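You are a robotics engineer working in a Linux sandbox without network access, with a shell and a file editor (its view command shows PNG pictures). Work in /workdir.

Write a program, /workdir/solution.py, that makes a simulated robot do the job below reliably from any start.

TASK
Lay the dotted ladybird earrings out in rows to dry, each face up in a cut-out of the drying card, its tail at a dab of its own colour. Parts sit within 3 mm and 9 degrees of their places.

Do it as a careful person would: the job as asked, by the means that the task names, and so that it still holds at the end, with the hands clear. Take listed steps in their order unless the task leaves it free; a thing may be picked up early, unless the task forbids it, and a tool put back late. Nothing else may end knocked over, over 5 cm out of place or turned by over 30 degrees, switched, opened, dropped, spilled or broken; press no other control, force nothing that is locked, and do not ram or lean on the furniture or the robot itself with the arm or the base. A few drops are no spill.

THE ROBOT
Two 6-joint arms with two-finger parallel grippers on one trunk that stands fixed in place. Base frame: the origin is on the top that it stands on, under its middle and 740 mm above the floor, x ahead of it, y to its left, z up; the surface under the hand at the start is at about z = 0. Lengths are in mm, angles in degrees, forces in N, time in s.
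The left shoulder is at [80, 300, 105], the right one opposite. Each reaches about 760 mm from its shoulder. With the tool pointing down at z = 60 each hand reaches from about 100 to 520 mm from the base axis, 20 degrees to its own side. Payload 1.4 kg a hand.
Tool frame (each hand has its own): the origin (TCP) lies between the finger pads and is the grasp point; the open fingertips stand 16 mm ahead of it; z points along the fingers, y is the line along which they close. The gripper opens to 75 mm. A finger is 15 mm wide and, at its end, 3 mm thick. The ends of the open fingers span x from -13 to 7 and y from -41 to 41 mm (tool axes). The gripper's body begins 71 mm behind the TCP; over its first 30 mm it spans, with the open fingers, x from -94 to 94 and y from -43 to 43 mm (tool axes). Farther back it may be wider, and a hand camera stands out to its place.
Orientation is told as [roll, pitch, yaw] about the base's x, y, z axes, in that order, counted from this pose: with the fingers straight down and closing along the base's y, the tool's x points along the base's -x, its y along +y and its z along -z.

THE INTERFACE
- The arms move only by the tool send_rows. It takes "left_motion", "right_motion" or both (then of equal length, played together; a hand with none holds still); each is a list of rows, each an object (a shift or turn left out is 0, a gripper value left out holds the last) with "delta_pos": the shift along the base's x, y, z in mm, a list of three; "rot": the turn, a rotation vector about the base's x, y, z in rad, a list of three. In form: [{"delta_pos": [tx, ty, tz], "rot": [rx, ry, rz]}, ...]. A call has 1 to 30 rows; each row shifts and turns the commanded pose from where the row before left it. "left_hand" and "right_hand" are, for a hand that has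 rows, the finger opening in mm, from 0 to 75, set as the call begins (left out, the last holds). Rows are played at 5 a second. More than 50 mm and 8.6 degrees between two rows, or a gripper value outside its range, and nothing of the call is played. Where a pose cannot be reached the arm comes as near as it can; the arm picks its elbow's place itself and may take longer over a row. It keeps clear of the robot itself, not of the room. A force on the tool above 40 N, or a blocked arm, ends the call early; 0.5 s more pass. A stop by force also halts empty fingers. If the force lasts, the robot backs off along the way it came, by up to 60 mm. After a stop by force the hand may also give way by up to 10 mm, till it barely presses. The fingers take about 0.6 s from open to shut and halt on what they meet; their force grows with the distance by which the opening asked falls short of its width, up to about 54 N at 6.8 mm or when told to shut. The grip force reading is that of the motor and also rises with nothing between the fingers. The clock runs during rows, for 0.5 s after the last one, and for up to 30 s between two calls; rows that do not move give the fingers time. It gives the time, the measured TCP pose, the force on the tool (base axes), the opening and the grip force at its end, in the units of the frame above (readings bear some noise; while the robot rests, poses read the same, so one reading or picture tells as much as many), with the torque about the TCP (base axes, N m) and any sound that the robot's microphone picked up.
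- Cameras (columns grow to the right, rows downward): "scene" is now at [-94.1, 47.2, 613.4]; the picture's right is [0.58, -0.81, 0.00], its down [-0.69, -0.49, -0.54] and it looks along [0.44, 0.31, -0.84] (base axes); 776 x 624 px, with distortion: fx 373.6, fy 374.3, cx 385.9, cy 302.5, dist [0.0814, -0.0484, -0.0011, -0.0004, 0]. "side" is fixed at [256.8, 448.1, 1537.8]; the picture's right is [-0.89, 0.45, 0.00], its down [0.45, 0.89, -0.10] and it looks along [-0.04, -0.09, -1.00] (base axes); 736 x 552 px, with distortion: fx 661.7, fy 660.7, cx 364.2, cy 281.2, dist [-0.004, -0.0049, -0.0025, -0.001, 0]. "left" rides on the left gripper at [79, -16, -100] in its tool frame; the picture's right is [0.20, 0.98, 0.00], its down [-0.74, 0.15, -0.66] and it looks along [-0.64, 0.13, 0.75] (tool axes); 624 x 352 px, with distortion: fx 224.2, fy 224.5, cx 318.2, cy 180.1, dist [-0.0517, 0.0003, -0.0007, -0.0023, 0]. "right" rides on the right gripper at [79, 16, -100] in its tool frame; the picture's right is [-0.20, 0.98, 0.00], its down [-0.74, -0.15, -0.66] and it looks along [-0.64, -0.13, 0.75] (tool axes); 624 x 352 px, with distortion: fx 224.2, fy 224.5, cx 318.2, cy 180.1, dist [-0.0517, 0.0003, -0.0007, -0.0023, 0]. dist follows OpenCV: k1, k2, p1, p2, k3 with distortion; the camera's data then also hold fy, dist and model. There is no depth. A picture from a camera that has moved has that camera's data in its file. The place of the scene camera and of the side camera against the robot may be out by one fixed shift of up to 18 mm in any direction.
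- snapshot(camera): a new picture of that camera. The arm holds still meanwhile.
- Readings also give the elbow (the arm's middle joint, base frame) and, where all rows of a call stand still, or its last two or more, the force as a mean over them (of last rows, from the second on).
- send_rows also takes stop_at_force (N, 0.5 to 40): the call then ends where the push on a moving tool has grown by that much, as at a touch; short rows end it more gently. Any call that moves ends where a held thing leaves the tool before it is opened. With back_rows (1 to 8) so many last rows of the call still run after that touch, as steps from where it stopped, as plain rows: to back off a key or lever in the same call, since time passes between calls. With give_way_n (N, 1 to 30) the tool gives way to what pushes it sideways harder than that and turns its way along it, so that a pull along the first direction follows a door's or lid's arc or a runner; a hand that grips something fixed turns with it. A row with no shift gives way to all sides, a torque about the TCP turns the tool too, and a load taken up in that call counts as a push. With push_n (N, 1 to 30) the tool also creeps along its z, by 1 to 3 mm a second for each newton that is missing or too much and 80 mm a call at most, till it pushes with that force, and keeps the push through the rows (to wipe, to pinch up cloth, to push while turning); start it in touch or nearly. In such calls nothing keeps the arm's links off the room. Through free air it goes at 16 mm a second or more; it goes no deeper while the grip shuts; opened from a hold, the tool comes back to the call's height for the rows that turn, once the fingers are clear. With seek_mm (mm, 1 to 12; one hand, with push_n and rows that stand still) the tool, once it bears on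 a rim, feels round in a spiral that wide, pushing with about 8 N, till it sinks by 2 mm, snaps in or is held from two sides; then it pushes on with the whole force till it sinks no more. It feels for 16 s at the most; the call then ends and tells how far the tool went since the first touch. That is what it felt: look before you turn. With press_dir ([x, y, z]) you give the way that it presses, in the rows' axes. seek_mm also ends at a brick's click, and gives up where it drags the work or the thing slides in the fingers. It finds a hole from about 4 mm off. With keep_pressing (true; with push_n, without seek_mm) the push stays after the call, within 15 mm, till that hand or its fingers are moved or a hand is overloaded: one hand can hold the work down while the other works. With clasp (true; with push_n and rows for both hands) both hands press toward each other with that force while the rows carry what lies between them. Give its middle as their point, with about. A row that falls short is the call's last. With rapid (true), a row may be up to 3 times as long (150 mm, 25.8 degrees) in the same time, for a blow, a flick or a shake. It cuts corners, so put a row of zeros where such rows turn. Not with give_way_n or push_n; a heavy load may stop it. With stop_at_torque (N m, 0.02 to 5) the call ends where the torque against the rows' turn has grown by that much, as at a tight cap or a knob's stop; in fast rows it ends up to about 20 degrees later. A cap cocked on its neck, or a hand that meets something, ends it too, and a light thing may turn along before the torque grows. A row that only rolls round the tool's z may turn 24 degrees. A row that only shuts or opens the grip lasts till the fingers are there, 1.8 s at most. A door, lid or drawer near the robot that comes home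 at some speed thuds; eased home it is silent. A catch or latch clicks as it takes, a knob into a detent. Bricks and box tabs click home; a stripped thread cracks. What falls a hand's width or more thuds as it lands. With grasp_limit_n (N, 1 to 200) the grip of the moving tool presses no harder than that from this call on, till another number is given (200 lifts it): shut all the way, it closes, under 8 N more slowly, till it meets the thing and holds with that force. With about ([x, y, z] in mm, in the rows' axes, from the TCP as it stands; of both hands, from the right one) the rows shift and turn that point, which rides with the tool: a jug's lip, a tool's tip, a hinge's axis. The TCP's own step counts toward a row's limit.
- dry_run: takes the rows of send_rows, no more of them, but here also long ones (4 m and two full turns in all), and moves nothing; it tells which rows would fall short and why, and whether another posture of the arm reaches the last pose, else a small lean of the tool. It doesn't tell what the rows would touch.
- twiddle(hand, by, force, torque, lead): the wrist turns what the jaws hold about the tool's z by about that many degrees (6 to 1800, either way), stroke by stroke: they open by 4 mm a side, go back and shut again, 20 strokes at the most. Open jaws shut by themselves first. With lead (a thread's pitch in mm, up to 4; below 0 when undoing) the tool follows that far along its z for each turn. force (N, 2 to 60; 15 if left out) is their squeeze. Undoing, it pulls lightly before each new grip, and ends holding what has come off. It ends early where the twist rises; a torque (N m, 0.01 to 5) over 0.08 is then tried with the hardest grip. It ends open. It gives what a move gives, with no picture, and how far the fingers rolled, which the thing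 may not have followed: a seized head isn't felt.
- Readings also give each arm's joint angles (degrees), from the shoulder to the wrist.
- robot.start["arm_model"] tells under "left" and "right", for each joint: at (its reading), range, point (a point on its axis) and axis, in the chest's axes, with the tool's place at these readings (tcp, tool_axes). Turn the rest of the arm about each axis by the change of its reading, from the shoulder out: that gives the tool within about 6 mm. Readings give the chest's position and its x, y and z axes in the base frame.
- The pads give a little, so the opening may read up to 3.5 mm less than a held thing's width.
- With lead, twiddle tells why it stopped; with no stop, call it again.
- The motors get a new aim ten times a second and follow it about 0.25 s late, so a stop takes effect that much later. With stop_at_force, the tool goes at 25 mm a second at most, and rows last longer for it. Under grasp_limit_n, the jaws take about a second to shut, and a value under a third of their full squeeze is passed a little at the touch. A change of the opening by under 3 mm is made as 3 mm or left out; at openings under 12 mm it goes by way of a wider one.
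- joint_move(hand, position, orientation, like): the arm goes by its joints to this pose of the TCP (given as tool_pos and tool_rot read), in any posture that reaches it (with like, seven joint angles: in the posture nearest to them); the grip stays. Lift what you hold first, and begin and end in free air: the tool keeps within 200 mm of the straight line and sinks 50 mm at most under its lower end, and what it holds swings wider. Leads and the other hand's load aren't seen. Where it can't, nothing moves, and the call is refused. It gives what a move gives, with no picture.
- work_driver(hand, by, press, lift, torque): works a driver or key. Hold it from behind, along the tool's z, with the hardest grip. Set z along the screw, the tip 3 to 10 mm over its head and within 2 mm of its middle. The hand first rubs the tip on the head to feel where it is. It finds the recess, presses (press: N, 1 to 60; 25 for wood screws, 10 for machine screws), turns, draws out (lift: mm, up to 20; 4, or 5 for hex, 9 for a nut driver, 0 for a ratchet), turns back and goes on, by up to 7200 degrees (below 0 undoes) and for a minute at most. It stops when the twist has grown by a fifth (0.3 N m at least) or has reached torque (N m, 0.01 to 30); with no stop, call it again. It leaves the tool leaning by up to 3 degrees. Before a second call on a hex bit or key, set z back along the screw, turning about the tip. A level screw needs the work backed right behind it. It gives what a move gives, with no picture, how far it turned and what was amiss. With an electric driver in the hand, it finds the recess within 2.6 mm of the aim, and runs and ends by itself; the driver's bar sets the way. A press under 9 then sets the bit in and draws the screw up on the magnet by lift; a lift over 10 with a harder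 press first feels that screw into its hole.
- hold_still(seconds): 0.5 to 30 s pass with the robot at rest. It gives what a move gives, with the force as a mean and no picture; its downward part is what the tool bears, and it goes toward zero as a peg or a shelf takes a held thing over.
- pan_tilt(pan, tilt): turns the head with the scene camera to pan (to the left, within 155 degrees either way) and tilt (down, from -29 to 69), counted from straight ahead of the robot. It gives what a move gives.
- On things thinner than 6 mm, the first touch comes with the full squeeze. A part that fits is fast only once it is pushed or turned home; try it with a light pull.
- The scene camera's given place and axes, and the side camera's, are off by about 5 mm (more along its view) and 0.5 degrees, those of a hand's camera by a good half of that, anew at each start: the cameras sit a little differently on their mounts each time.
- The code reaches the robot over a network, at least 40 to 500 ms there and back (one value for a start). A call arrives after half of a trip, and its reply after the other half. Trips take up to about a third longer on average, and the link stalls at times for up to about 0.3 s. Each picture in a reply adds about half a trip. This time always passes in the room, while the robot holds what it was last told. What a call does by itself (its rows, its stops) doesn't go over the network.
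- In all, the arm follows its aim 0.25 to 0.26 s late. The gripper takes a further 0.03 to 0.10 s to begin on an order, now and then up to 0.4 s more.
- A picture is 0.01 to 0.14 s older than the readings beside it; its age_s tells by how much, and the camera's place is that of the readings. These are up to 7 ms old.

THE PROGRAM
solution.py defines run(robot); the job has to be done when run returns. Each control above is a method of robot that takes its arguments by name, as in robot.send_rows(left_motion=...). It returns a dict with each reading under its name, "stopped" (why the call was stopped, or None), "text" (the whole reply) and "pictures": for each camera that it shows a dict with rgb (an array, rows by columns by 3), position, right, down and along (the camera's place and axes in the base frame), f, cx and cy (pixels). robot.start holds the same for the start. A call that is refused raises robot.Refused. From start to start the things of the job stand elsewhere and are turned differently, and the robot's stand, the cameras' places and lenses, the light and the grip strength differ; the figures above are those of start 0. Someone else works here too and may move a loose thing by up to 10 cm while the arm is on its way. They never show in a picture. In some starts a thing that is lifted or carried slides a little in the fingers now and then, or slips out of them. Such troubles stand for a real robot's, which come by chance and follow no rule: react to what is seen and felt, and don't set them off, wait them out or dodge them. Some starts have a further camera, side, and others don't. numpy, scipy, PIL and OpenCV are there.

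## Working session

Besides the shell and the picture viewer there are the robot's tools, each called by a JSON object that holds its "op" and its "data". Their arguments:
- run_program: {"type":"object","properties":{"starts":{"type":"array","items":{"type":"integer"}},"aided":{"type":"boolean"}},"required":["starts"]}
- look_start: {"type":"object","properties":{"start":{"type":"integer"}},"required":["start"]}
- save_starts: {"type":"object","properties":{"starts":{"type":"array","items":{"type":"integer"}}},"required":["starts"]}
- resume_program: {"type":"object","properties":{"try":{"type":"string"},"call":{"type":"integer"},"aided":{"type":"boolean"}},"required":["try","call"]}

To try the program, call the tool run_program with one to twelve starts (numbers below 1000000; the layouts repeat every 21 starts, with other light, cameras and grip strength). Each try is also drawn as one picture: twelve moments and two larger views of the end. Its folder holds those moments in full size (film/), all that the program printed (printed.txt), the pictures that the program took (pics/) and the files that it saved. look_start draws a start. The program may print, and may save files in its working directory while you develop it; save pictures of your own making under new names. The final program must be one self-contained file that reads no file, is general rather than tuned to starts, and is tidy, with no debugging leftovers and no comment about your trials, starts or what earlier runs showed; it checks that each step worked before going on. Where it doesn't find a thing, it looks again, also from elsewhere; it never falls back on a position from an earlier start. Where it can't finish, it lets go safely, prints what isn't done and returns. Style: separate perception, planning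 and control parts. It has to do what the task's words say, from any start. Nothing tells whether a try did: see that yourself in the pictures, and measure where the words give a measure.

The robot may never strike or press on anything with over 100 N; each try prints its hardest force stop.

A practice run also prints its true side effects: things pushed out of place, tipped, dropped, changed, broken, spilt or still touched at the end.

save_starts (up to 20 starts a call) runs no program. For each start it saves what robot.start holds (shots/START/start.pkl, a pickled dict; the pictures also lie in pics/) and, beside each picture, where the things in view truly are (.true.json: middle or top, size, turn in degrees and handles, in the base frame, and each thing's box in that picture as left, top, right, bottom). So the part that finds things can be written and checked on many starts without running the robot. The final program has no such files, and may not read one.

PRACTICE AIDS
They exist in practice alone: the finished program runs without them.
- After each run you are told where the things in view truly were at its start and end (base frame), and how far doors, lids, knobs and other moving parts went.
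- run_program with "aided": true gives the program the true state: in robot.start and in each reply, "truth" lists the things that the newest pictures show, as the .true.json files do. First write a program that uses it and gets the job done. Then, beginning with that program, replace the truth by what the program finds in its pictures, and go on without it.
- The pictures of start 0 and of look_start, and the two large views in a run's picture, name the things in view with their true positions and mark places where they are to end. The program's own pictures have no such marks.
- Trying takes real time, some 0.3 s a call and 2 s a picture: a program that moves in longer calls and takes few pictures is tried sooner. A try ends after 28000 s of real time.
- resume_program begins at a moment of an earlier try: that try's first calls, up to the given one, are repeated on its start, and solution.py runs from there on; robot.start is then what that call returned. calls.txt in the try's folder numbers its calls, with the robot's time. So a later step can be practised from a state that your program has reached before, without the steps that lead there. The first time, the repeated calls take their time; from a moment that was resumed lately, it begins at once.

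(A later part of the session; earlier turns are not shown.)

```bash
cd /workdir; cat src/30* src/35* src/40*
```

```text
# ======================================================================================
# Perception: the earrings
# ======================================================================================
# Earring frame: origin in the middle of the body's underside, x toward the hook, z up.

DOME_MIDDLE, DOME_HALF = np.array([0.0, 0.0, 4.5]), np.array([10.2, 8.3, 5.0])
DOTS = np.array([(x, side * y, z) for x, y, z in ((-5.7, 2.95, 8.3), (-1.47, 5.26, 8.45), (3.1, 3.63, 8.85))
                 for side in (-1, 1)])
SEAM = np.c_[np.arange(-8.0, 4.1, 2), np.zeros(7), (7.35, 8.25, 9.0, 9.3, 9.5, 9.4, 9.15)]
HEAD = np.array([8.4, 0.0, 6.8])
HOOK_CORNERS = np.array([(11.1, 2.5), (15.0, 5.0), (29.2, 4.9), (32.05, 2.1)])
HOOK_HEIGHT = 0.6


def hook_points(corners, height):
    """Points along the wire loop."""
    parts = ((0, (0.5,)), (1, np.linspace(0.05, 0.95, 6)), (2, (0.3, 0.7)))
    half = [corners[i] + part * (corners[i + 1] - corners[i]) for i, along in parts for part in along]
    half += [corners[3] * (1, part) for part in (0.25, 0.75)]
    return np.array([(x, side * y, height) for x, y in half for side in (-1, 1)])


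HOOK = hook_points(HOOK_CORNERS, HOOK_HEIGHT)
DOME_FIELD = np.array([(-8.2, 0, 7.2)] + [(x, side * y, z) for side in (-1, 1) for x, y, z in (
    (-1.5, 2.0, 9.3), (-4.5, 6.0, 6.8), (2.5, 6.8, 6.8), (5.5, 4.8, 7.4), (2.0, 1.2, 9.3))])


def paints(rgb):
    """How much white-balanced colours look like each of COLOURS; about 1 for a match."""
    red, green, blue = np.moveaxis(rgb, -1, 0)
    value = rgb.max(-1) + 0.15
    return np.clip(np.stack([(red - 1.45 * np.maximum(green, blue)) / value / 0.35,
                             (np.minimum(red, 1.25 * green) - 2.0 * blue) / value / 0.3,
                             (green - np.maximum(red, blue)) / value / 0.3,
                             np.minimum((rgb.min(-1) / value - 0.55) / 0.15, (value - 0.6) / 0.3)], -1), 0, 1.3)


def behind_dome(points, eye, size=0.98):
    """Whether the dome stands between the eye and these points (earring frame)."""
    start, way = (points - DOME_MIDDLE) / DOME_HALF, (eye[..., None, :] - points) / DOME_HALF
    nearest = np.maximum(-(start * way).sum(-1) / (way * way).sum(-1), 0)
    return np.linalg.norm(start + nearest[..., None] * way, axis=-1) < size


def with_domes(picture, poses):
    """The picture, with what lies behind earrings at these poses counted as hidden."""
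    frames = [inverse(m) @ picture.pose for m in poses]
    covered = copy(picture)
    covered.hidden = lambda points: np.any(
        [picture.hidden(points)] + [behind_dome(apply(m, points), m[:3, 3], 1.2) for m in frames], 0)
    return covered


@dataclass
class EarringFit:
    seen: np.ndarray          # the earring's pose in the camera's frame
    colour: int
    dots: float               # how clearly each part shows, from 0 to about 1
    seam: float
    hook: float
    head: float
    body: float

    @property
    def score(self):
        return self.dots + 0.5 * self.seam + 0.8 * self.hook + 0.3 * self.head + self.body

    @property
    def face_up(self):
        return self.body > 0.6 and self.dots > 0.25 and self.head > 0.35


class EarringView:
    """The part of a picture round an earring of some colour, as evidence for its parts."""

    ZOOM = 3

    def __init__(self, picture, seen, colour):
        self.picture, self.colour = picture, colour
        middle = apply(seen, DOME_MIDDLE[None])
        self.scale = self.ZOOM * picture.focal[0] / middle[0, 2]
        reach = int(55 * self.scale / self.ZOOM)
        at = np.clip(picture.pixels(middle)[0], 0, np.array(picture.rgb.shape[1::-1]) - 1).astype(int)
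        self.corner = np.maximum(at - reach, 0)
        crop = picture.rgb[self.corner[1]:at[1] + reach, self.corner[0]:at[0] + reach] / np.float32(picture.neutral)
        rgb = np.maximum(cv2.resize(crop, None, fx=self.ZOOM, fy=self.ZOOM, interpolation=cv2.INTER_CUBIC), 0)
        paint = np.minimum(2 * paints(self.blurred(rgb, 0.3))[..., colour], 1)
        self.paint = self.blurred(self.morphed(paint, cv2.MORPH_CLOSE, 2.2), 0.5)
        value = self.morphed(rgb.max(-1), cv2.MORPH_OPEN, 0.6)
        self.value = self.blurred(value, 0.9)
        self.spots = 2.6 * self.blurred(self.hollows(value, 2.1) * self.paint, 0.8)
        self.lines = 5 * self.blurred(np.minimum(self.hollows(self.blurred(rgb.max(-1), 0.2), 0.8), 0.3), 0.3)
        gold, shine = self.blurred(rgb[..., 0] - rgb[..., 2], 0.25), self.blurred(rgb[..., 1], 0.25)
        wire = np.tanh(np.maximum(self.morphed(gold, cv2.MORPH_TOPHAT, 1.5) / 0.16,
                                  self.morphed(shine, cv2.MORPH_TOPHAT, 1.2) / 0.3))
        self.wire, self.wide_wire = 1.3 * self.blurred(wire, 0.4), 1.9 * self.blurred(wire, 0.8)

    def blurred(self, image, width):
        return cv2.GaussianBlur(image, (0, 0), width * self.scale)

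    def morphed(self, image, operation, radius):
        return cv2.morphologyEx(image, operation, disk(radius * self.scale))

    def hollows(self, image, radius):
        """How much darker than their surroundings the marks of up to this radius are."""
        return 1 - (image + 0.025) / (self.morphed(image, cv2.MORPH_CLOSE, radius) + 0.025)

    def look_up(self, image, seen, points):
        uv = (self.picture.pixels(apply(seen, points)) - self.corner + 0.5) * self.ZOOM - 0.5
        uv = uv.reshape(-1, len(points), 2).astype(np.float32)
        return cv2.remap(image, uv[..., 0], uv[..., 1], cv2.INTER_LINEAR)

    def visible(self, seen):
        """The points of dots, seam, hook and body that the camera can see at this pose."""
        eye = inverse(seen)[:3, 3]
        return [points[self.picture.shows(apply(seen, points)) & ~behind_dome(points + (0, 0, 0.4), eye)]
                for points in (DOTS, SEAM, HOOK, DOME_FIELD)]

    def evidence(self, poses, visible, rough=False):
        """How clearly dots, seam, hook, head and body show at each of these poses."""
        images = (self.spots, self.lines, self.wide_wire if rough else self.wire, self.paint)
        dots, seam, hook, body = (self.look_up(image, poses, points).sum(-1) / max(len(points), least)
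                                  if len(points) else np.zeros(len(poses))
                                  for image, points, least in zip(images, visible, (4, 5, 10, 5)))
        dome = np.median(self.look_up(self.value, poses, DOME_FIELD), -1)
        head = 1 - self.look_up(self.value, poses, HEAD[None])[:, 0] / (dome + 0.04)
        return np.stack([dots, seam, hook, np.clip(head / 0.6, 0, 1), body], -1)

    def search(self, seen, reach, yaws):
        """The best poses, with unlike yaws, among shifts up to reach in the earring's own plane."""
        steps = np.arange(-reach, reach + 0.1, 1.0)
        x, y = (grid.ravel() for grid in np.meshgrid(steps, steps))
        found = []
        for yaw in yaws:
            poses = seen @ flat_pose(x, y, yaw)
            scores = self.evidence(poses, self.visible(seen @ flat_pose(0, 0, yaw)), True) @ (1, 0.2, 0.8, 0.3, 1)
            found.append((scores.max(), yaw, poses[scores.argmax()]))
        best = []
        for _, yaw, m in sorted(found, key=lambda entry: -entry[0]):
            if all(abs(wrapped(yaw - other)) > rad(20) for other, _ in best):
                best.append((yaw, m))
        return [m for _, m in best[:3]]

    def refine(self, seen, spread):
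        """Climb to the best pose; spread says how freely each of its six numbers may change."""
        rng, spread = np.random.default_rng(0), np.asarray(spread, float)
        visible, mean = self.visible(seen), np.zeros(6)
        cover = np.diag(np.minimum(spread, [1.0] * 3 + [rad(4)] * 3) ** 2)
        for _ in range(14):
            steps = rng.multivariate_normal(mean, cover, 400)
            scores = self.evidence(seen @ step_pose(steps), visible) @ (1, 0.5, 0.8, 0.1, 0.3)
            scores -= 0.004 * ((steps / np.maximum(spread, 1e-6)) ** 2).sum(1)
            best = steps[np.argsort(-scores)[:50]]
            cover = (best - mean).T @ (best - mean) / len(best)
            mean = best.mean(0)
        seen = seen @ step_pose(mean)
        return EarringFit(seen, self.colour, *self.evidence(seen[None], self.visible(seen))[0])


def fit_lying(picture, guess, colour, reach=5, yaws=rad(np.arange(0, 360, 5))):
    """Fit an earring that lies flat and face up near guess, a level pose; None if none shows there."""
    seen = inverse(picture.pose) @ guess
    if not picture.inside(picture.pixels(apply(seen, DOME_MIDDLE[None])), 8)[0]:
        return None
    view = EarringView(picture, seen, colour)
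    fits = [view.refine(start, (5, 5, 0, 0, 0, rad(20))) for start in view.search(seen, reach, yaws)]
    return max((fit for fit in fits if fit.face_up), key=lambda fit: fit.score, default=None)


# ======================================================================================
# Perception: the table and what stands on it
# ======================================================================================

TABLE_MIDDLE, TABLE_HALF = np.array([300.0, 0.0]), np.array([420.0, 930.0])


def robot_cover(camera, capsules, bases, margin=14.0):
    """A test of which points, given in the frame of a camera at this pose, the robot hides."""
    spheres = [(centre, radius) for a, b, radius in capsules
               for centre in apply(inverse(camera), np.linspace(a, b, int(np.linalg.norm(b - a) / radius) + 2))]

    def hidden(points):
        rays = points / np.linalg.norm(points, axis=-1, keepdims=True)
        places = apply(camera, points)
        behind = np.zeros(points.shape[:-1], bool)
        for centre, radius in spheres:
            if centre @ centre > (2 * radius + margin) ** 2:
                behind |= rays @ centre > np.sqrt(centre @ centre - (radius + margin) ** 2)
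        for base in bases:
            behind |= to_box(places[..., :2] - base[:2], PLATE_HALF[:2] - 10) < margin
        return behind

    return hidden


def table_colour(picture, card=None):
    """The colour of the bare table in a picture, beside the card if that is known; None if none shows."""
    points = np.mgrid[0:440:10, -800:800:10, 0:1].reshape(3, -1).T.astype(float)
    if card is not None:
        points = points[to_box(apply(inverse(card), points)[:, :2], CARD_HALF) > 15]
    seen = apply(inverse(picture.pose), points)
    seen = seen[picture.shows(seen)]
    seen = seen[np.argsort(np.linalg.norm(seen, axis=1))[:max(400, len(seen) // 2)]]
    return np.median(sample(picture.rgb, picture.pixels(seen)), 0) if len(seen) > 30 else None


def find_spots(top):
    """Places in a top view that look like an earring's body, with their colours, the clearest first."""
    radius = round(19 / top.scale)
    ring = disk(radius) - np.pad(disk(radius - 1), 1)
    ground = ndimage.percentile_filter(top.blurred(top.rgb[..., 1], 2.0), 88, footprint=ring)
    coloured = paints(top.rgb)[..., :3]
    strengths = np.dstack([top.blurred(coloured, 4.5) - 1.3 * top.blurred(coloured, 18.0),
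                           2.5 * (top.blurred(top.rgb.min(-1), 3.5) / np.maximum(ground, 0.5) - 1)])
    strength = np.where(ndimage.binary_erosion(top.valid, disk(4 / top.scale)), strengths.max(-1), 0)
    peaks = (strength == cv2.dilate(strength, disk(14 / top.scale))) & (strength > 0.24)
    order = np.argsort(-strength[peaks])
    return list(zip(top.points[peaks][order], strengths[peaks].argmax(-1)[order]))


def lies_on_table(top, place):
    """Whether bare table surrounds this place."""
    ring = top.cells(place + 21 * axis_turn(2, np.arange(24) * np.pi / 12)[:, :, 0])
    rgb = top.rgb[ring][top.valid[ring]]
    level = rgb.mean(-1) + 1e-3
    plain = (np.abs(rgb / level[:, None] - 1).max(-1) < 0.14) & (level > 0.55) & (level < 1.4)
    return len(rgb) > 6 and plain.mean() > 0.65


class Room:
    """How far points are from all that may stand up from the table, as the scene camera saw it.

    Whatever isn't bare table is taken to rise as high as it can without hiding bare table behind it.
    Overhangs can't be told from one viewpoint, so the far upper part of the room counts as wall.
    """

    CELL, HEIGHT = 8.0, 720.0
    OVERHANG = np.array([470.0, 350.0])

    def __init__(self, top, eye, card, spots):
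        self.walls = [self.find_wall(top, side) for side in (-1, 1)]
        self.top, self.taken = top, self.find_taken(top, card, spots)
        self.corner = np.r_[top.corner, 0.0]
        axes = [np.arange(low, low + size, self.CELL)
                for low, size in zip(self.corner, np.r_[2 * TABLE_HALF, self.HEIGHT])]
        points = np.stack(np.meshgrid(*axes, indexing="ij"), -1)
        shadows = eye + (points - eye) * (eye[2] / np.maximum(eye[2] - points[..., 2:], 1.0))
        rows, columns = top.cells(shadows)
        backed = self.taken[rows, columns] | (np.abs(shadows[..., :2] - TABLE_MIDDLE) > TABLE_HALF).any(-1)
        solid = np.logical_and.accumulate(backed, -1)
        self.distances = self.CELL * (ndimage.distance_transform_edt(~solid) - ndimage.distance_transform_edt(solid)
                                      + solid - 0.5)

    @staticmethod
    def find_wall(top, side):
        """How far to this side a straight edge runs along the whole table."""
        light = np.log(top.blurred(top.rgb.mean(-1), 2.5) + 0.04)
        usable = ndimage.binary_erosion(top.valid, iterations=3) & (top.points[..., 0] < 620)
        drop = np.where(usable, side * (np.roll(light, 1, 0) - np.roll(light, -1, 0)), 0)
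        drop = ndimage.maximum_filter1d(drop, 3, 0)
        y = side * top.points[:, 0, 1]
        edge = ((drop > 0.06).sum(1) > np.maximum(0.6 * usable.sum(1), 150 / top.scale)) & (y > 380)
        return y[edge].min() + top.scale if edge.any() else np.inf

    def find_taken(self, top, card, spots):
        """The cells of the top view that are cut off from the bare table round the card."""
        light = np.log(top.blurred(top.rgb, 2.0) + 0.08)
        slopes = np.hypot(*np.gradient(light, top.scale, axis=(0, 1))).max(-1)
        seam = ndimage.maximum_filter(top.source, 5) != ndimage.minimum_filter(top.source, 5)
        level = top.rgb.mean(-1)
        marks = top.valid & ((slopes > 0.03) & ~seam | (np.ptp(light, axis=-1) > 0.35) | (level < 0.45))
        from_card = to_box(apply(inverse(card), top.points)[..., :2], CARD_HALF)
        marks &= from_card > 20
        for place in spots:
            marks &= np.linalg.norm(top.points[..., :2] - place[:2], axis=-1) > 22
        parts, count = ndimage.label(cv2.dilate(marks.astype(np.uint8), disk(4 / top.scale)))
        large = [max(r.stop - r.start, c.stop - c.start) * top.scale > 55 for r, c in ndimage.find_objects(parts)]
        marks &= np.r_[False, large][parts]
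        x, y = top.points[..., 0], top.points[..., 1]
        marks |= ~top.valid & (x > 260)
        within = (y > -self.walls[0]) & (y < self.walls[1]) & (x > -40)
        gap = disk(18 / top.scale)
        parts, _ = ndimage.label(within & (cv2.dilate(marks.astype(np.uint8), gap) == 0))
        free = np.isin(parts, parts[(from_card < 0) & (parts > 0)])
        return (cv2.dilate(free.astype(np.uint8), gap) == 0) & within

    def clearance(self, points):
        at = (points - self.corner) / self.CELL
        return ndimage.map_coordinates(self.distances, np.moveaxis(at, -1, 0), order=1, mode="nearest")

    def wall_clearance(self, points):
        before = self.OVERHANG - points[..., ::2]
        return np.min([self.walls[1] - points[..., 1], self.walls[0] + points[..., 1],
                       np.linalg.norm(np.maximum(before, 0), axis=-1) + np.minimum(before.max(-1), 0)], 0)

    def is_table(self, points):
        return ~self.taken[self.top.cells(points)] & (self.wall_clearance(points) > 10) & (points[..., 0] > -90)


# ======================================================================================
# Perception: where the hands and the cameras truly are
# ======================================================================================

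def read_tool(reading, hand):
    turn = Rotation.from_euler("xyz", reading[hand + "_tool_rot"], degrees=True).as_matrix()
    return pose(turn @ TOOL_DOWN, reading[hand + "_tool_pos"])


class HeadModel:
    """The scene camera's pose, corrected for its seat and height so that its pictures agree."""

    SPREAD = np.r_[5, 5, 8, rad([0.5] * 3), 10]
    VIEW_NOISE = np.r_[1.0, 1.0, 1.5, rad([0.3, 0.3, 0.15])]

    def __init__(self):
        self.numbers = np.zeros(7)

    def camera(self, read_pose):
        return raised(read_pose @ step_pose(self.numbers[:6]), self.numbers[6])

    def calibrate(self, views):
        """Fit the numbers to views of the card, each (the camera's pose as read, the card as seen)."""
        read, seen = (np.array(part) for part in zip(*views))
        first = levelled(read[0] @ seen[0], CARD_TOP)

        def residuals(x):
            self.numbers = self.SPREAD * x[:7]
            misses = pose_step(inverse(first @ flat_pose(*x[7:])) @ self.camera(read) @ seen)
            return np.r_[x[:7], (misses / self.VIEW_NOISE).ravel()]

        residuals(least_squares(residuals, np.zeros(10), loss="soft_l1", f_scale=2.0, max_nfev=30).x)


class ArmModel:
    """The true poses of one hand and its camera, from the joints as read and as commanded.

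    Its numbers: the joints' zero offsets, their wind-up under the motors' pull, their sag
    under the hand's weight, the place and lean of the stand, and the camera's seat.
    "True" means true to the table as the scene camera shows it.
    """

    OFFSET, WIND_UP, SAG, STAND, SEAT = np.split(np.arange(28), [6, 12, 17, 22])
    USUAL = np.r_[np.zeros(6), 0.45, 0.075, 0.09, 0.16, 0.12, 0.11,
                  rad([0.0015, 0.0011, 0.0057, 0.0057, 0.0057]), np.zeros(11)]
    SPREAD = np.r_[rad([2, 1, 1, 3, 3, 3]), 0.15, 0.04, 0.04, 0.06, 0.06, 0.06,
                   rad([0.001, 0.001, 0.003, 0.003, 0.003]), 14, 14, 3, rad([0.7, 0.7]),
                   [2.5] * 3, rad([0.25] * 3)]
    VIEW_NOISE = np.r_[[0.5] * 3, rad([0.1] * 3)]
    HAND_MIDDLE = np.array([-40.0, 0.0, -100.0])

    def __init__(self, start, hand):
        self.kinematics = Kinematics(start, hand)
        self.read_mount = inverse(read_tool(start, hand)) @ Picture(start["pictures"][hand]).read_pose
        self.adopt(self.USUAL)

    def adopt(self, numbers):
        self.numbers = numbers
        self.mount = self.read_mount @ step_pose(numbers[self.SEAT])
        foot = pose(place=self.kinematics.base * (1, 1, 0))
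        self.stand = foot @ step_pose(np.r_[numbers[self.STAND], 0]) @ inverse(foot)

    def links(self, read, command):
        """The joints' angles behind their springs."""
        return read - self.numbers[self.WIND_UP] * (command - read)

    def levers(self, links):
        """The lever of the hand's weight about each joint but the first."""
        upper, fore, wrist, tool = self.kinematics.frames(links)
        middle = apply(tool, self.HAND_MIDDLE[None])[..., 0, :]
        centre = apply(tool, -WRIST_TO_TCP[None])[..., 0, :]
        axes = [(frame[..., :3, 3], frame[..., :3, 1]) for frame in (upper, fore, wrist)]
        axes += [(centre, wrist[..., :3, 0]), (centre, tool[..., :3, 2])]
        return np.stack([np.cross(middle - point, axis)[..., 2] for point, axis in axes], -1)

    def true_joints(self, links):
        joints = links + self.numbers[self.OFFSET]
        joints[..., 1:] += self.numbers[self.SAG] * self.levers(links)
        return joints

    def tool(self, links):
        return self.stand @ self.kinematics.tool(self.true_joints(links))

    def solve(self, tool):
        """The links' angles for true tool poses."""
        wanted = self.kinematics.joints(inverse(self.stand) @ tool)
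        links = wanted - self.numbers[self.OFFSET]
        for _ in range(2):
            links = links + wanted - self.true_joints(links)
        return links

    def calibrate(self, views, card, fingertips=None):
        """Fit the numbers to views of the card, each (read, command, the card as seen), and to the
        fingertips as seen; returns the root mean square miss of each view, in noise units."""
        read, command, seen = (np.array(part) for part in zip(*views))

        def misses():
            told = card @ inverse(self.mount @ seen)
            return pose_step(inverse(self.tool(self.links(read, command))) @ told) / self.VIEW_NOISE

        def residuals(x):
            self.adopt(self.USUAL + self.SPREAD * x)
            tips = [] if fingertips is None else (apply(self.mount, fingertips[None])[0] - TIP) / 0.25
            return np.r_[x, tips, misses().ravel()]

        residuals(least_squares(residuals, (self.numbers - self.USUAL) / self.SPREAD,
                                loss="soft_l1", f_scale=2.0, max_nfev=20, ftol=1e-3).x)
        return np.sqrt(np.mean(misses() ** 2, 1))
```

```bash
cd /workdir; cat src/45* src/60*
```

```text
# ======================================================================================
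# Perception: what is known of the scene
# ======================================================================================

SEATS = pose(place=SLOT_TAILS + (12.15, 0.0, -SLOT_DEPTH))
SEAT_PLAY = np.array([2.0, 2.0, rad(4)])


@dataclass(eq=False)
class Earring:
    """An earring that isn't seated yet."""
    place: np.ndarray
    colour: int
    checked: bool = False     # whether a hand's camera has shown how it lies
    handled: int = 0


class Scene:
    """The card, the earrings and the room, kept up to date from pictures."""

    def __init__(self):
        self.card = self.room = self.unseen = None
        self.head = HeadModel()
        self.votes = np.zeros((len(DABS), len(COLOURS)))
        self.filled = np.zeros(len(DABS), bool)
        self.loose, self.false_spots, self.neutrals = [], [], {}

    @property
    def dabs(self):
        return np.where(self.votes.any(1), self.votes.argmax(1), -1)

    @property
    def seated(self):
        return self.card @ SEATS[self.filled]

    def open_slots(self, colour):
        return np.flatnonzero((self.dabs == colour) & ~self.filled)

    def from_card(self, points):
        return to_box(apply(inverse(self.card), np.atleast_2d(points))[..., :2], CARD_HALF)

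    def resting(self, m):
        """The level pose on the table or on the card below this pose."""
        return levelled(m, CARD_TOP if self.from_card(m[:3, 3])[0] < 0 else 0.0)

    def others(self, earring=None):
        """The poses of all known earrings but this one."""
        return np.array([other.place for other in self.loose if other is not earring]
                        + list(self.seated)).reshape(-1, 4, 4)

    def count_dabs(self, picture, seen):
        read = read_dabs(picture, seen)
        shown = np.flatnonzero((read >= 0) & ~self.filled)
        self.votes[shown, read[shown]] += 1

    def balance(self, picture, camera):
        """Set the picture's neutral colour from the bare table in it, else from the camera's last picture."""
        colour = table_colour(picture, self.card)
        if colour is not None:
            self.neutrals[camera] = colour
        picture.neutral = self.neutrals.get(camera, picture.neutral)

    def find_card(self, pictures):
        """Search scene pictures of the whole table for the card; returns whether it was found."""
        rough = search_card(pictures, (280.0, 0.0), (220.0, 620.0), rad(np.arange(0, 360, 4)))
        fits = [(settle_card(with_domes(picture, rough @ SEATS[self.filled]), inverse(picture.pose) @ rough, self.dabs),
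                 picture) for picture in pictures]
        fits = sorted(((fit, picture) for fit, picture in fits if fit and fit.count > 120 and fit.share > 0.5),
                      key=lambda entry: -entry[0].count)
        if not fits:
            return False
        fit, picture = fits[0]
        if self.card is None:
            self.head.calibrate([(each.read_pose, other.seen) for other, each in fits
                                 if apart(each.pose @ other.seen, picture.pose @ fit.seen) < 30])
        card = levelled(self.head.camera(picture.read_pose) @ fit.seen, CARD_TOP)
        if self.card is None or not same_place(card, self.card):
            self.card = card
        self.count_dabs(picture, fit.seen)
        return True

    def survey(self, pictures, extra):
        """Map the room and list the earrings from scene pictures; the extra ones only add earrings."""
        for picture in [*pictures, *extra]:
            picture.pose = self.head.camera(picture.read_pose)
        tops = [TopView(group, TABLE_MIDDLE, TABLE_HALF, 2.5, 3.0) for group in (pictures, extra) if group]
        spots = [spot for top in tops for spot in find_spots(top) if lies_on_table(top, spot[0])]
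        eye = np.mean([each.pose[:3, 3] for each in pictures], 0)
        self.room = Room(tops[0], eye, self.card, [place for place, _ in spots])
        self.unseen = ~np.any([ndimage.binary_erosion(top.valid, iterations=4) for top in tops], 0)
        self.add_spots(spots)

    def add_spots(self, spots):
        """List the spots on the table that no known earring accounts for."""
        for place, colour in spots:
            here = flat_pose(*place[:2], 0.0)
            listed = np.array([*self.others(), *self.false_spots]).reshape(-1, 4, 4)
            if self.room.is_table(place) and self.from_card(place)[0] > 4 and np.all(apart(listed, here) > 20):
                self.loose.append(Earring(here, int(colour)))

    def trusted(self, picture, fit):
        return (fit is not None and fit.count > 70 and fit.share > 0.5
                and dab_votes(picture, fit.seen, self.dabs) >= 2)

    def sight_card(self, picture, search):
        """The card's pose in the frame of a hand's camera whose own pose is only roughly known, or None."""
        card = self.card
        if search:
            card = search_card([picture], card[:2, 3], (60.0, 60.0), yaw_of(card) + rad(np.arange(-10, 11, 2)))
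        fit = settle_card(with_domes(picture, self.seated), inverse(picture.pose) @ card, self.dabs)
        if not self.trusted(picture, fit) or fit.count < 130:
            return None
        self.count_dabs(picture, fit.seen)
        return fit.seen

    def track_card(self, picture, held=None):
        """The card's pose as a hand's picture shows it near its last place; None if it isn't there."""
        picture = with_domes(picture, [*self.seated] + ([] if held is None else [held]))
        seen = inverse(picture.pose) @ self.card
        fit = fit_card(picture, seen, (8, 6, 4, 2.5, 2))
        if not self.trusted(picture, fit):
            fit = settle_card(picture, seen, self.dabs)
            if not self.trusted(picture, fit):
                return None
        self.card = levelled(picture.pose @ fit.seen, CARD_TOP)
        return picture.pose @ fit.seen

    def unlisted(self, picture, middle, spare=None):
        """Yield the fits of the earrings in a hand's picture that aren't listed, or are the spare one;
        those nearest to middle, a pose, come first."""
        top = TopView([picture], middle[:2, 3], (140.0, 140.0), 2.0, middle[2, 3] + 5)
        known = [*self.others(spare), *self.card @ pose(place=DABS)]
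        guesses = [(self.resting(pose(place=place)), colour) for place, colour in find_spots(top)
                   if self.room.is_table(place) and apart(np.array(known), pose(place=place)).min() > 9]
        if spare is not None:
            guesses.append((spare.place, spare.colour))
        for guess, colour in sorted(guesses, key=lambda entry: apart(entry[0], middle))[:8]:
            fit = fit_lying(picture, guess, colour, 6)
            if fit and (fit.hook > 0.2 or fit.dots > 0.5) and np.all(
                    apart(self.others(spare), picture.pose @ fit.seen) > 12):
                yield fit

    def find_earring(self, picture, earring):
        """Bring an earring's pose up to date from a hand's picture; returns whether it was found."""
        earring.checked = False
        for fit in self.unlisted(picture, earring.place, earring):
            place = self.resting(picture.pose @ fit.seen)
            if fit.colour == earring.colour or apart(place, earring.place) < 15:
                earring.place, earring.colour, earring.checked = place, fit.colour, True
                break
        return earring.checked

    def scan(self, picture, place):
        """List the earrings that a hand's picture shows round a place, and note that part as seen."""
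        for fit in self.unlisted(picture, self.resting(pose(place=place))):
            self.loose.append(Earring(self.resting(picture.pose @ fit.seen), fit.colour))
        near = np.linalg.norm(self.room.top.points - place, axis=-1) < 140
        self.unseen[near] &= ~picture.shows(apply(inverse(picture.pose), self.room.top.points[near]), 10)

    def reopen(self, slot):
        """Count a cut-out as open, and have it looked at for what may lie there."""
        self.filled[slot] = False
        self.loose.append(Earring(self.resting(self.card @ SEATS[slot]), self.dabs[slot]))

    def slot_under(self, earring):
        """The open cut-out of its colour in or on which an earring lies, or None."""
        return next((slot for slot in self.open_slots(earring.colour)
                     if apart(self.card @ SEATS[slot], earring.place) < 8), None)

    def is_seated(self, picture, card, slot):
        """Whether a picture, which shows the card at this pose, shows an earring lying right in a cut-out."""
        seat = card @ SEATS[slot]
        fit = fit_lying(picture, seat, self.dabs[slot], 4, rad(np.arange(-10, 11, 5)))
        if fit is None:
            return False
        miss = pose_step(inverse(seat) @ picture.pose @ fit.seen)[[0, 1, 5]]
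        return np.all(np.abs(miss) < SEAT_PLAY)


def same_place(a, b, shift=8.0, turn=rad(2.5)):
    return apart(a, b) < shift and abs(wrapped(yaw_of(a) - yaw_of(b))) < turn


def fit_held(picture, mount, held, colour):
    """Refine a held earring's pose in the tool frame; None if it doesn't show there."""
    seen = inverse(mount) @ held
    fit = EarringView(picture, seen, colour).refine(seen, (3, 1, 0, 0, 0, rad(8)))
    return mount @ fit.seen if fit.face_up else None


# ======================================================================================
# Control
# ======================================================================================

class Setback(Exception):
    """A step didn't work out."""


class Unreachable(Setback):
    """A move was left out, as the arm can't make it."""


class Halted(Setback):
    """A move ended early."""


class Arm:
    """Moves one arm to true poses, making up for the friction in its joints.

    A joint follows its command only once that is ahead by more than its lag; with the command
    midway between the two lags it rests without creeping.
    """

    LAG = rad(np.array([[-0.68, -1.6, -1.05, -0.78, -0.8, -0.62], [0.68, 1.05, 1.05, 0.78, 0.8, 0.62]]))
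    PULSE_GAIN = np.array([0.85, 0.9, 0.95, 0.42, 0.48, 0.48])
    PULSE_SCATTER = rad(np.array([0.12, 0.2, 0.2, 0.1, 0.06, 0.09]))
    ROW_SHIFT, ROW_TURN, CALL_ROWS = 45.0, rad(8), 30

    def __init__(self, robot, hand):
        self.robot, self.hand = robot, hand
        self.model = ArmModel(robot.start, hand)
        self.kinematics = self.model.kinematics
        self.lag = self.LAG.copy()
        self.parked = self.calibrated = False
        self.held = None                      # the pose, in the tool frame, of the earring in the fingers
        self.note(robot.start)
        self.command = self.read

    def note(self, reply):
        self.read = self.kinematics.joints(read_tool(reply, self.hand))
        self.opening = reply[self.hand + "_opening"]

    @property
    def links(self):
        return self.model.links(self.read, self.command)

    @property
    def tool(self):
        return self.model.tool(self.links)

    def look(self):
        """A picture from the hand's camera, with its true pose."""
        picture = Picture(self.robot.snapshot(camera=self.hand)["pictures"][self.hand])
        self.read = self.kinematics.joints(picture.read_pose @ inverse(self.model.read_mount))
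        picture.pose = self.tool @ self.model.mount
        picture.hidden = hand_cover(self.model.mount, self.opening)
        return picture

    def rows(self, commands):
        """The rows that lead from the last command through these."""
        tools = self.kinematics.tool(np.vstack([self.command, commands]))
        return [{"delta_pos": (b - a)[:3, 3].tolist(), "rot": pose_step(b @ inverse(a))[3:].tolist()}
                for a, b in zip(tools, tools[1:])]

    def subdivided(self, commands):
        """These joint commands, within the joints' ranges and with more between those too far apart for a row."""
        steps, last = [], self.command
        for command in np.clip(commands, self.kinematics.low + rad(0.5), self.kinematics.high - rad(0.5)):
            ends = self.kinematics.tool(np.array([last, command]))
            step = pose_step(inverse(ends[0]) @ ends[1])
            count = int(max(np.linalg.norm(step[:3]) / self.ROW_SHIFT, np.linalg.norm(step[3:]) / self.ROW_TURN)) + 1
            steps += list(np.linspace(last, command, count + 1)[1:])
            last = command
        return np.array(steps)

    def rehearse(self, commands):
        chosen = np.unique(np.linspace(0, len(commands) - 1, self.CALL_ROWS).round().astype(int))
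        if "would fall short" in self.robot.dry_run(**{self.hand + "_motion": self.rows(commands[chosen])})["text"]:
            raise Unreachable("the arm would fall short")

    def play(self, commands, opening=None, rehearse=False):
        """Send the rows for these joint commands, after a dry run if asked."""
        if not np.isfinite(commands).all():
            raise Unreachable("the pose is out of reach")
        fingers = {} if opening is None else {self.hand + "_hand": float(opening)}
        commands = self.subdivided(commands)
        if rehearse:
            self.rehearse(commands)
        for part in np.split(commands, range(self.CALL_ROWS, len(commands), self.CALL_ROWS)):
            reply = self.robot.send_rows(**{self.hand + "_motion": self.rows(part)}, **fingers)
            self.command = part[-1]
            self.note(reply)
            if reply["stopped"] or "out of reach" in reply["text"]:
                self.command = self.read
                raise Halted(reply["stopped"] or "the arm fell short")

    def follow(self, path, opening=None, rehearse=False):
        """Go through these link angles, one a row, and come to rest at the last."""
        start, middle = self.links, self.lag.mean(0)
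        steps = np.diff(np.vstack([start, path]), axis=0)
        ways = np.where(np.abs(steps) > rad(0.01), np.sign(steps), 0)
        commands = path + middle + ways * (self.lag[1] - middle)
        self.play([*commands, *[commands[-1]] * 3, path[-1] + middle], opening, rehearse)
        self.learn(ways[-1], self.links - path[-1], 0.25)

    def glide(self, links, opening=None):
        """Turn all joints evenly to these link angles."""
        self.follow(evenly(self.kinematics, np.linspace(self.links, links, 40)), opening)

    def slide(self, tool, step=12.0, rehearse=False):
        """Go along a straight line to a true tool pose."""
        start = self.tool
        way = pose_step(inverse(start) @ tool)
        count = int(max(np.linalg.norm(way[:3]) / step, np.linalg.norm(way[3:]) / rad(0.4 * step))) + 1
        self.follow(self.model.solve(start @ step_pose(np.arange(1, count + 1)[:, None] / count * way)),
                    rehearse=rehearse)

    def swing(self, joints):
        """Go by the joints to a posture that lies in the arm's own plane, straight ahead."""
        tool = self.kinematics.tool(joints)
        turn = Rotation.from_matrix(tool[:3, :3] @ TOOL_DOWN).as_euler("xyz", degrees=True)
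        shoulder, elbow, pitch = np.degrees(joints[1:4]).tolist()
        self.robot.joint_move(hand=self.hand, position=tool[:3, 3].tolist(), orientation=turn.tolist(),
                              like=[0.0, shoulder, 0.0, elbow, pitch, 90.0, 0.0])
        self.command = self.read = joints

    def park(self):
        """From HOME, raise the arm out of the scene camera's view of the table."""
        self.glide(UPRIGHT)
        self.swing(PARK)
        self.parked = True

    def unpark(self):
        self.swing(UPRIGHT)
        self.parked = False
        self.glide(HOME)

    def pulse(self, step):
        """Move the links by a small step, with one row beyond their lags."""
        start, middle = self.links, self.lag.mean(0)
        lag, half = self.lag[1] - middle, np.abs(step) / self.PULSE_GAIN / 2
        height = np.sign(step) * (lag + half + np.sqrt(half * (half + 2 * lag)))
        self.play([start + middle + height] + [start + middle + step] * 2)
        self.learn(np.sign(step), (self.links - start - step) / self.PULSE_GAIN, 0.2)

    def learn(self, ways, overshoot, rate):
        """Adjust the lags of the joints that moved by how far they overshot."""
        for side, way in enumerate((-1, 1)):
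            lag = self.lag[side] - rate * (ways == way) * np.clip(overshoot, -rad(0.8), rad(0.8))
            self.lag[side] = np.clip(lag, self.LAG[side] - rad(0.5), self.LAG[side] + rad(0.5))

    def miss(self, links, grip, goal):
        """The shift and turn, in the goal's axes, by which the frame grip of the tool misses its goal."""
        return pose_step(inverse(goal) @ self.model.tool(links) @ grip)

    def fine_step(self, grip, goal, tolerance):
        """The step of those joints that promise to bring the miss down farthest."""
        trials = self.links + np.vstack([np.zeros(6), 1e-4 * np.eye(6)])
        misses = self.miss(trials, grip, goal) / tolerance
        effects = (misses[1:] - misses[0]).T / 1e-4
        scatter = ((effects * self.PULSE_SCATTER) ** 2).sum(0)
        best = (np.inf, None)
        for code in range(1, 64):
            used = (code >> np.arange(6)) & 1 > 0
            step = np.zeros(6)
            step[used] = np.linalg.lstsq(effects[:, used], -misses[0], rcond=None)[0]
            cost = ((misses[0] + effects @ step) ** 2).sum() + scatter[used].sum()
            best = min(best, (cost, step), key=lambda entry: entry[0])
        return best[1] * min(1.0, rad(2.5) / max(np.abs(best[1]).max(), 1e-9))

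    def settle(self, aim, tolerance, tries):
        """Pulse a frame of the tool to its goal, both as aim gives them; returns the last miss in
        units of the tolerance, which is eased for the later tries."""
        for attempt in range(tries + 1):
            grip, goal = aim()
            miss = np.abs(self.miss(self.links, grip, goal) / tolerance).max()
            if miss <= max(1.0, 0.5 + attempt / tries) or attempt == tries:
                return miss
            self.pulse(self.fine_step(grip, goal, tolerance))

    def touch_down(self, tool, press=4.0, tries=4):
        """Sink straight to a true tool pose and on, until the fingertips rest on something."""
        lag = self.lag.copy()
        for _ in range(tries):
            tool = raised(tool, -press)
            self.slide(tool, 6.0)
            self.lag = lag.copy()
            if self.tool[2, 3] - tool[2, 3] > 0.6 * press:
                self.play([self.links + lag.mean(0)] * 2)
                return
        raise Setback("nothing to rest the fingers on")

    def set_fingers(self, opening):
        self.play([self.command] * 3, opening)
```

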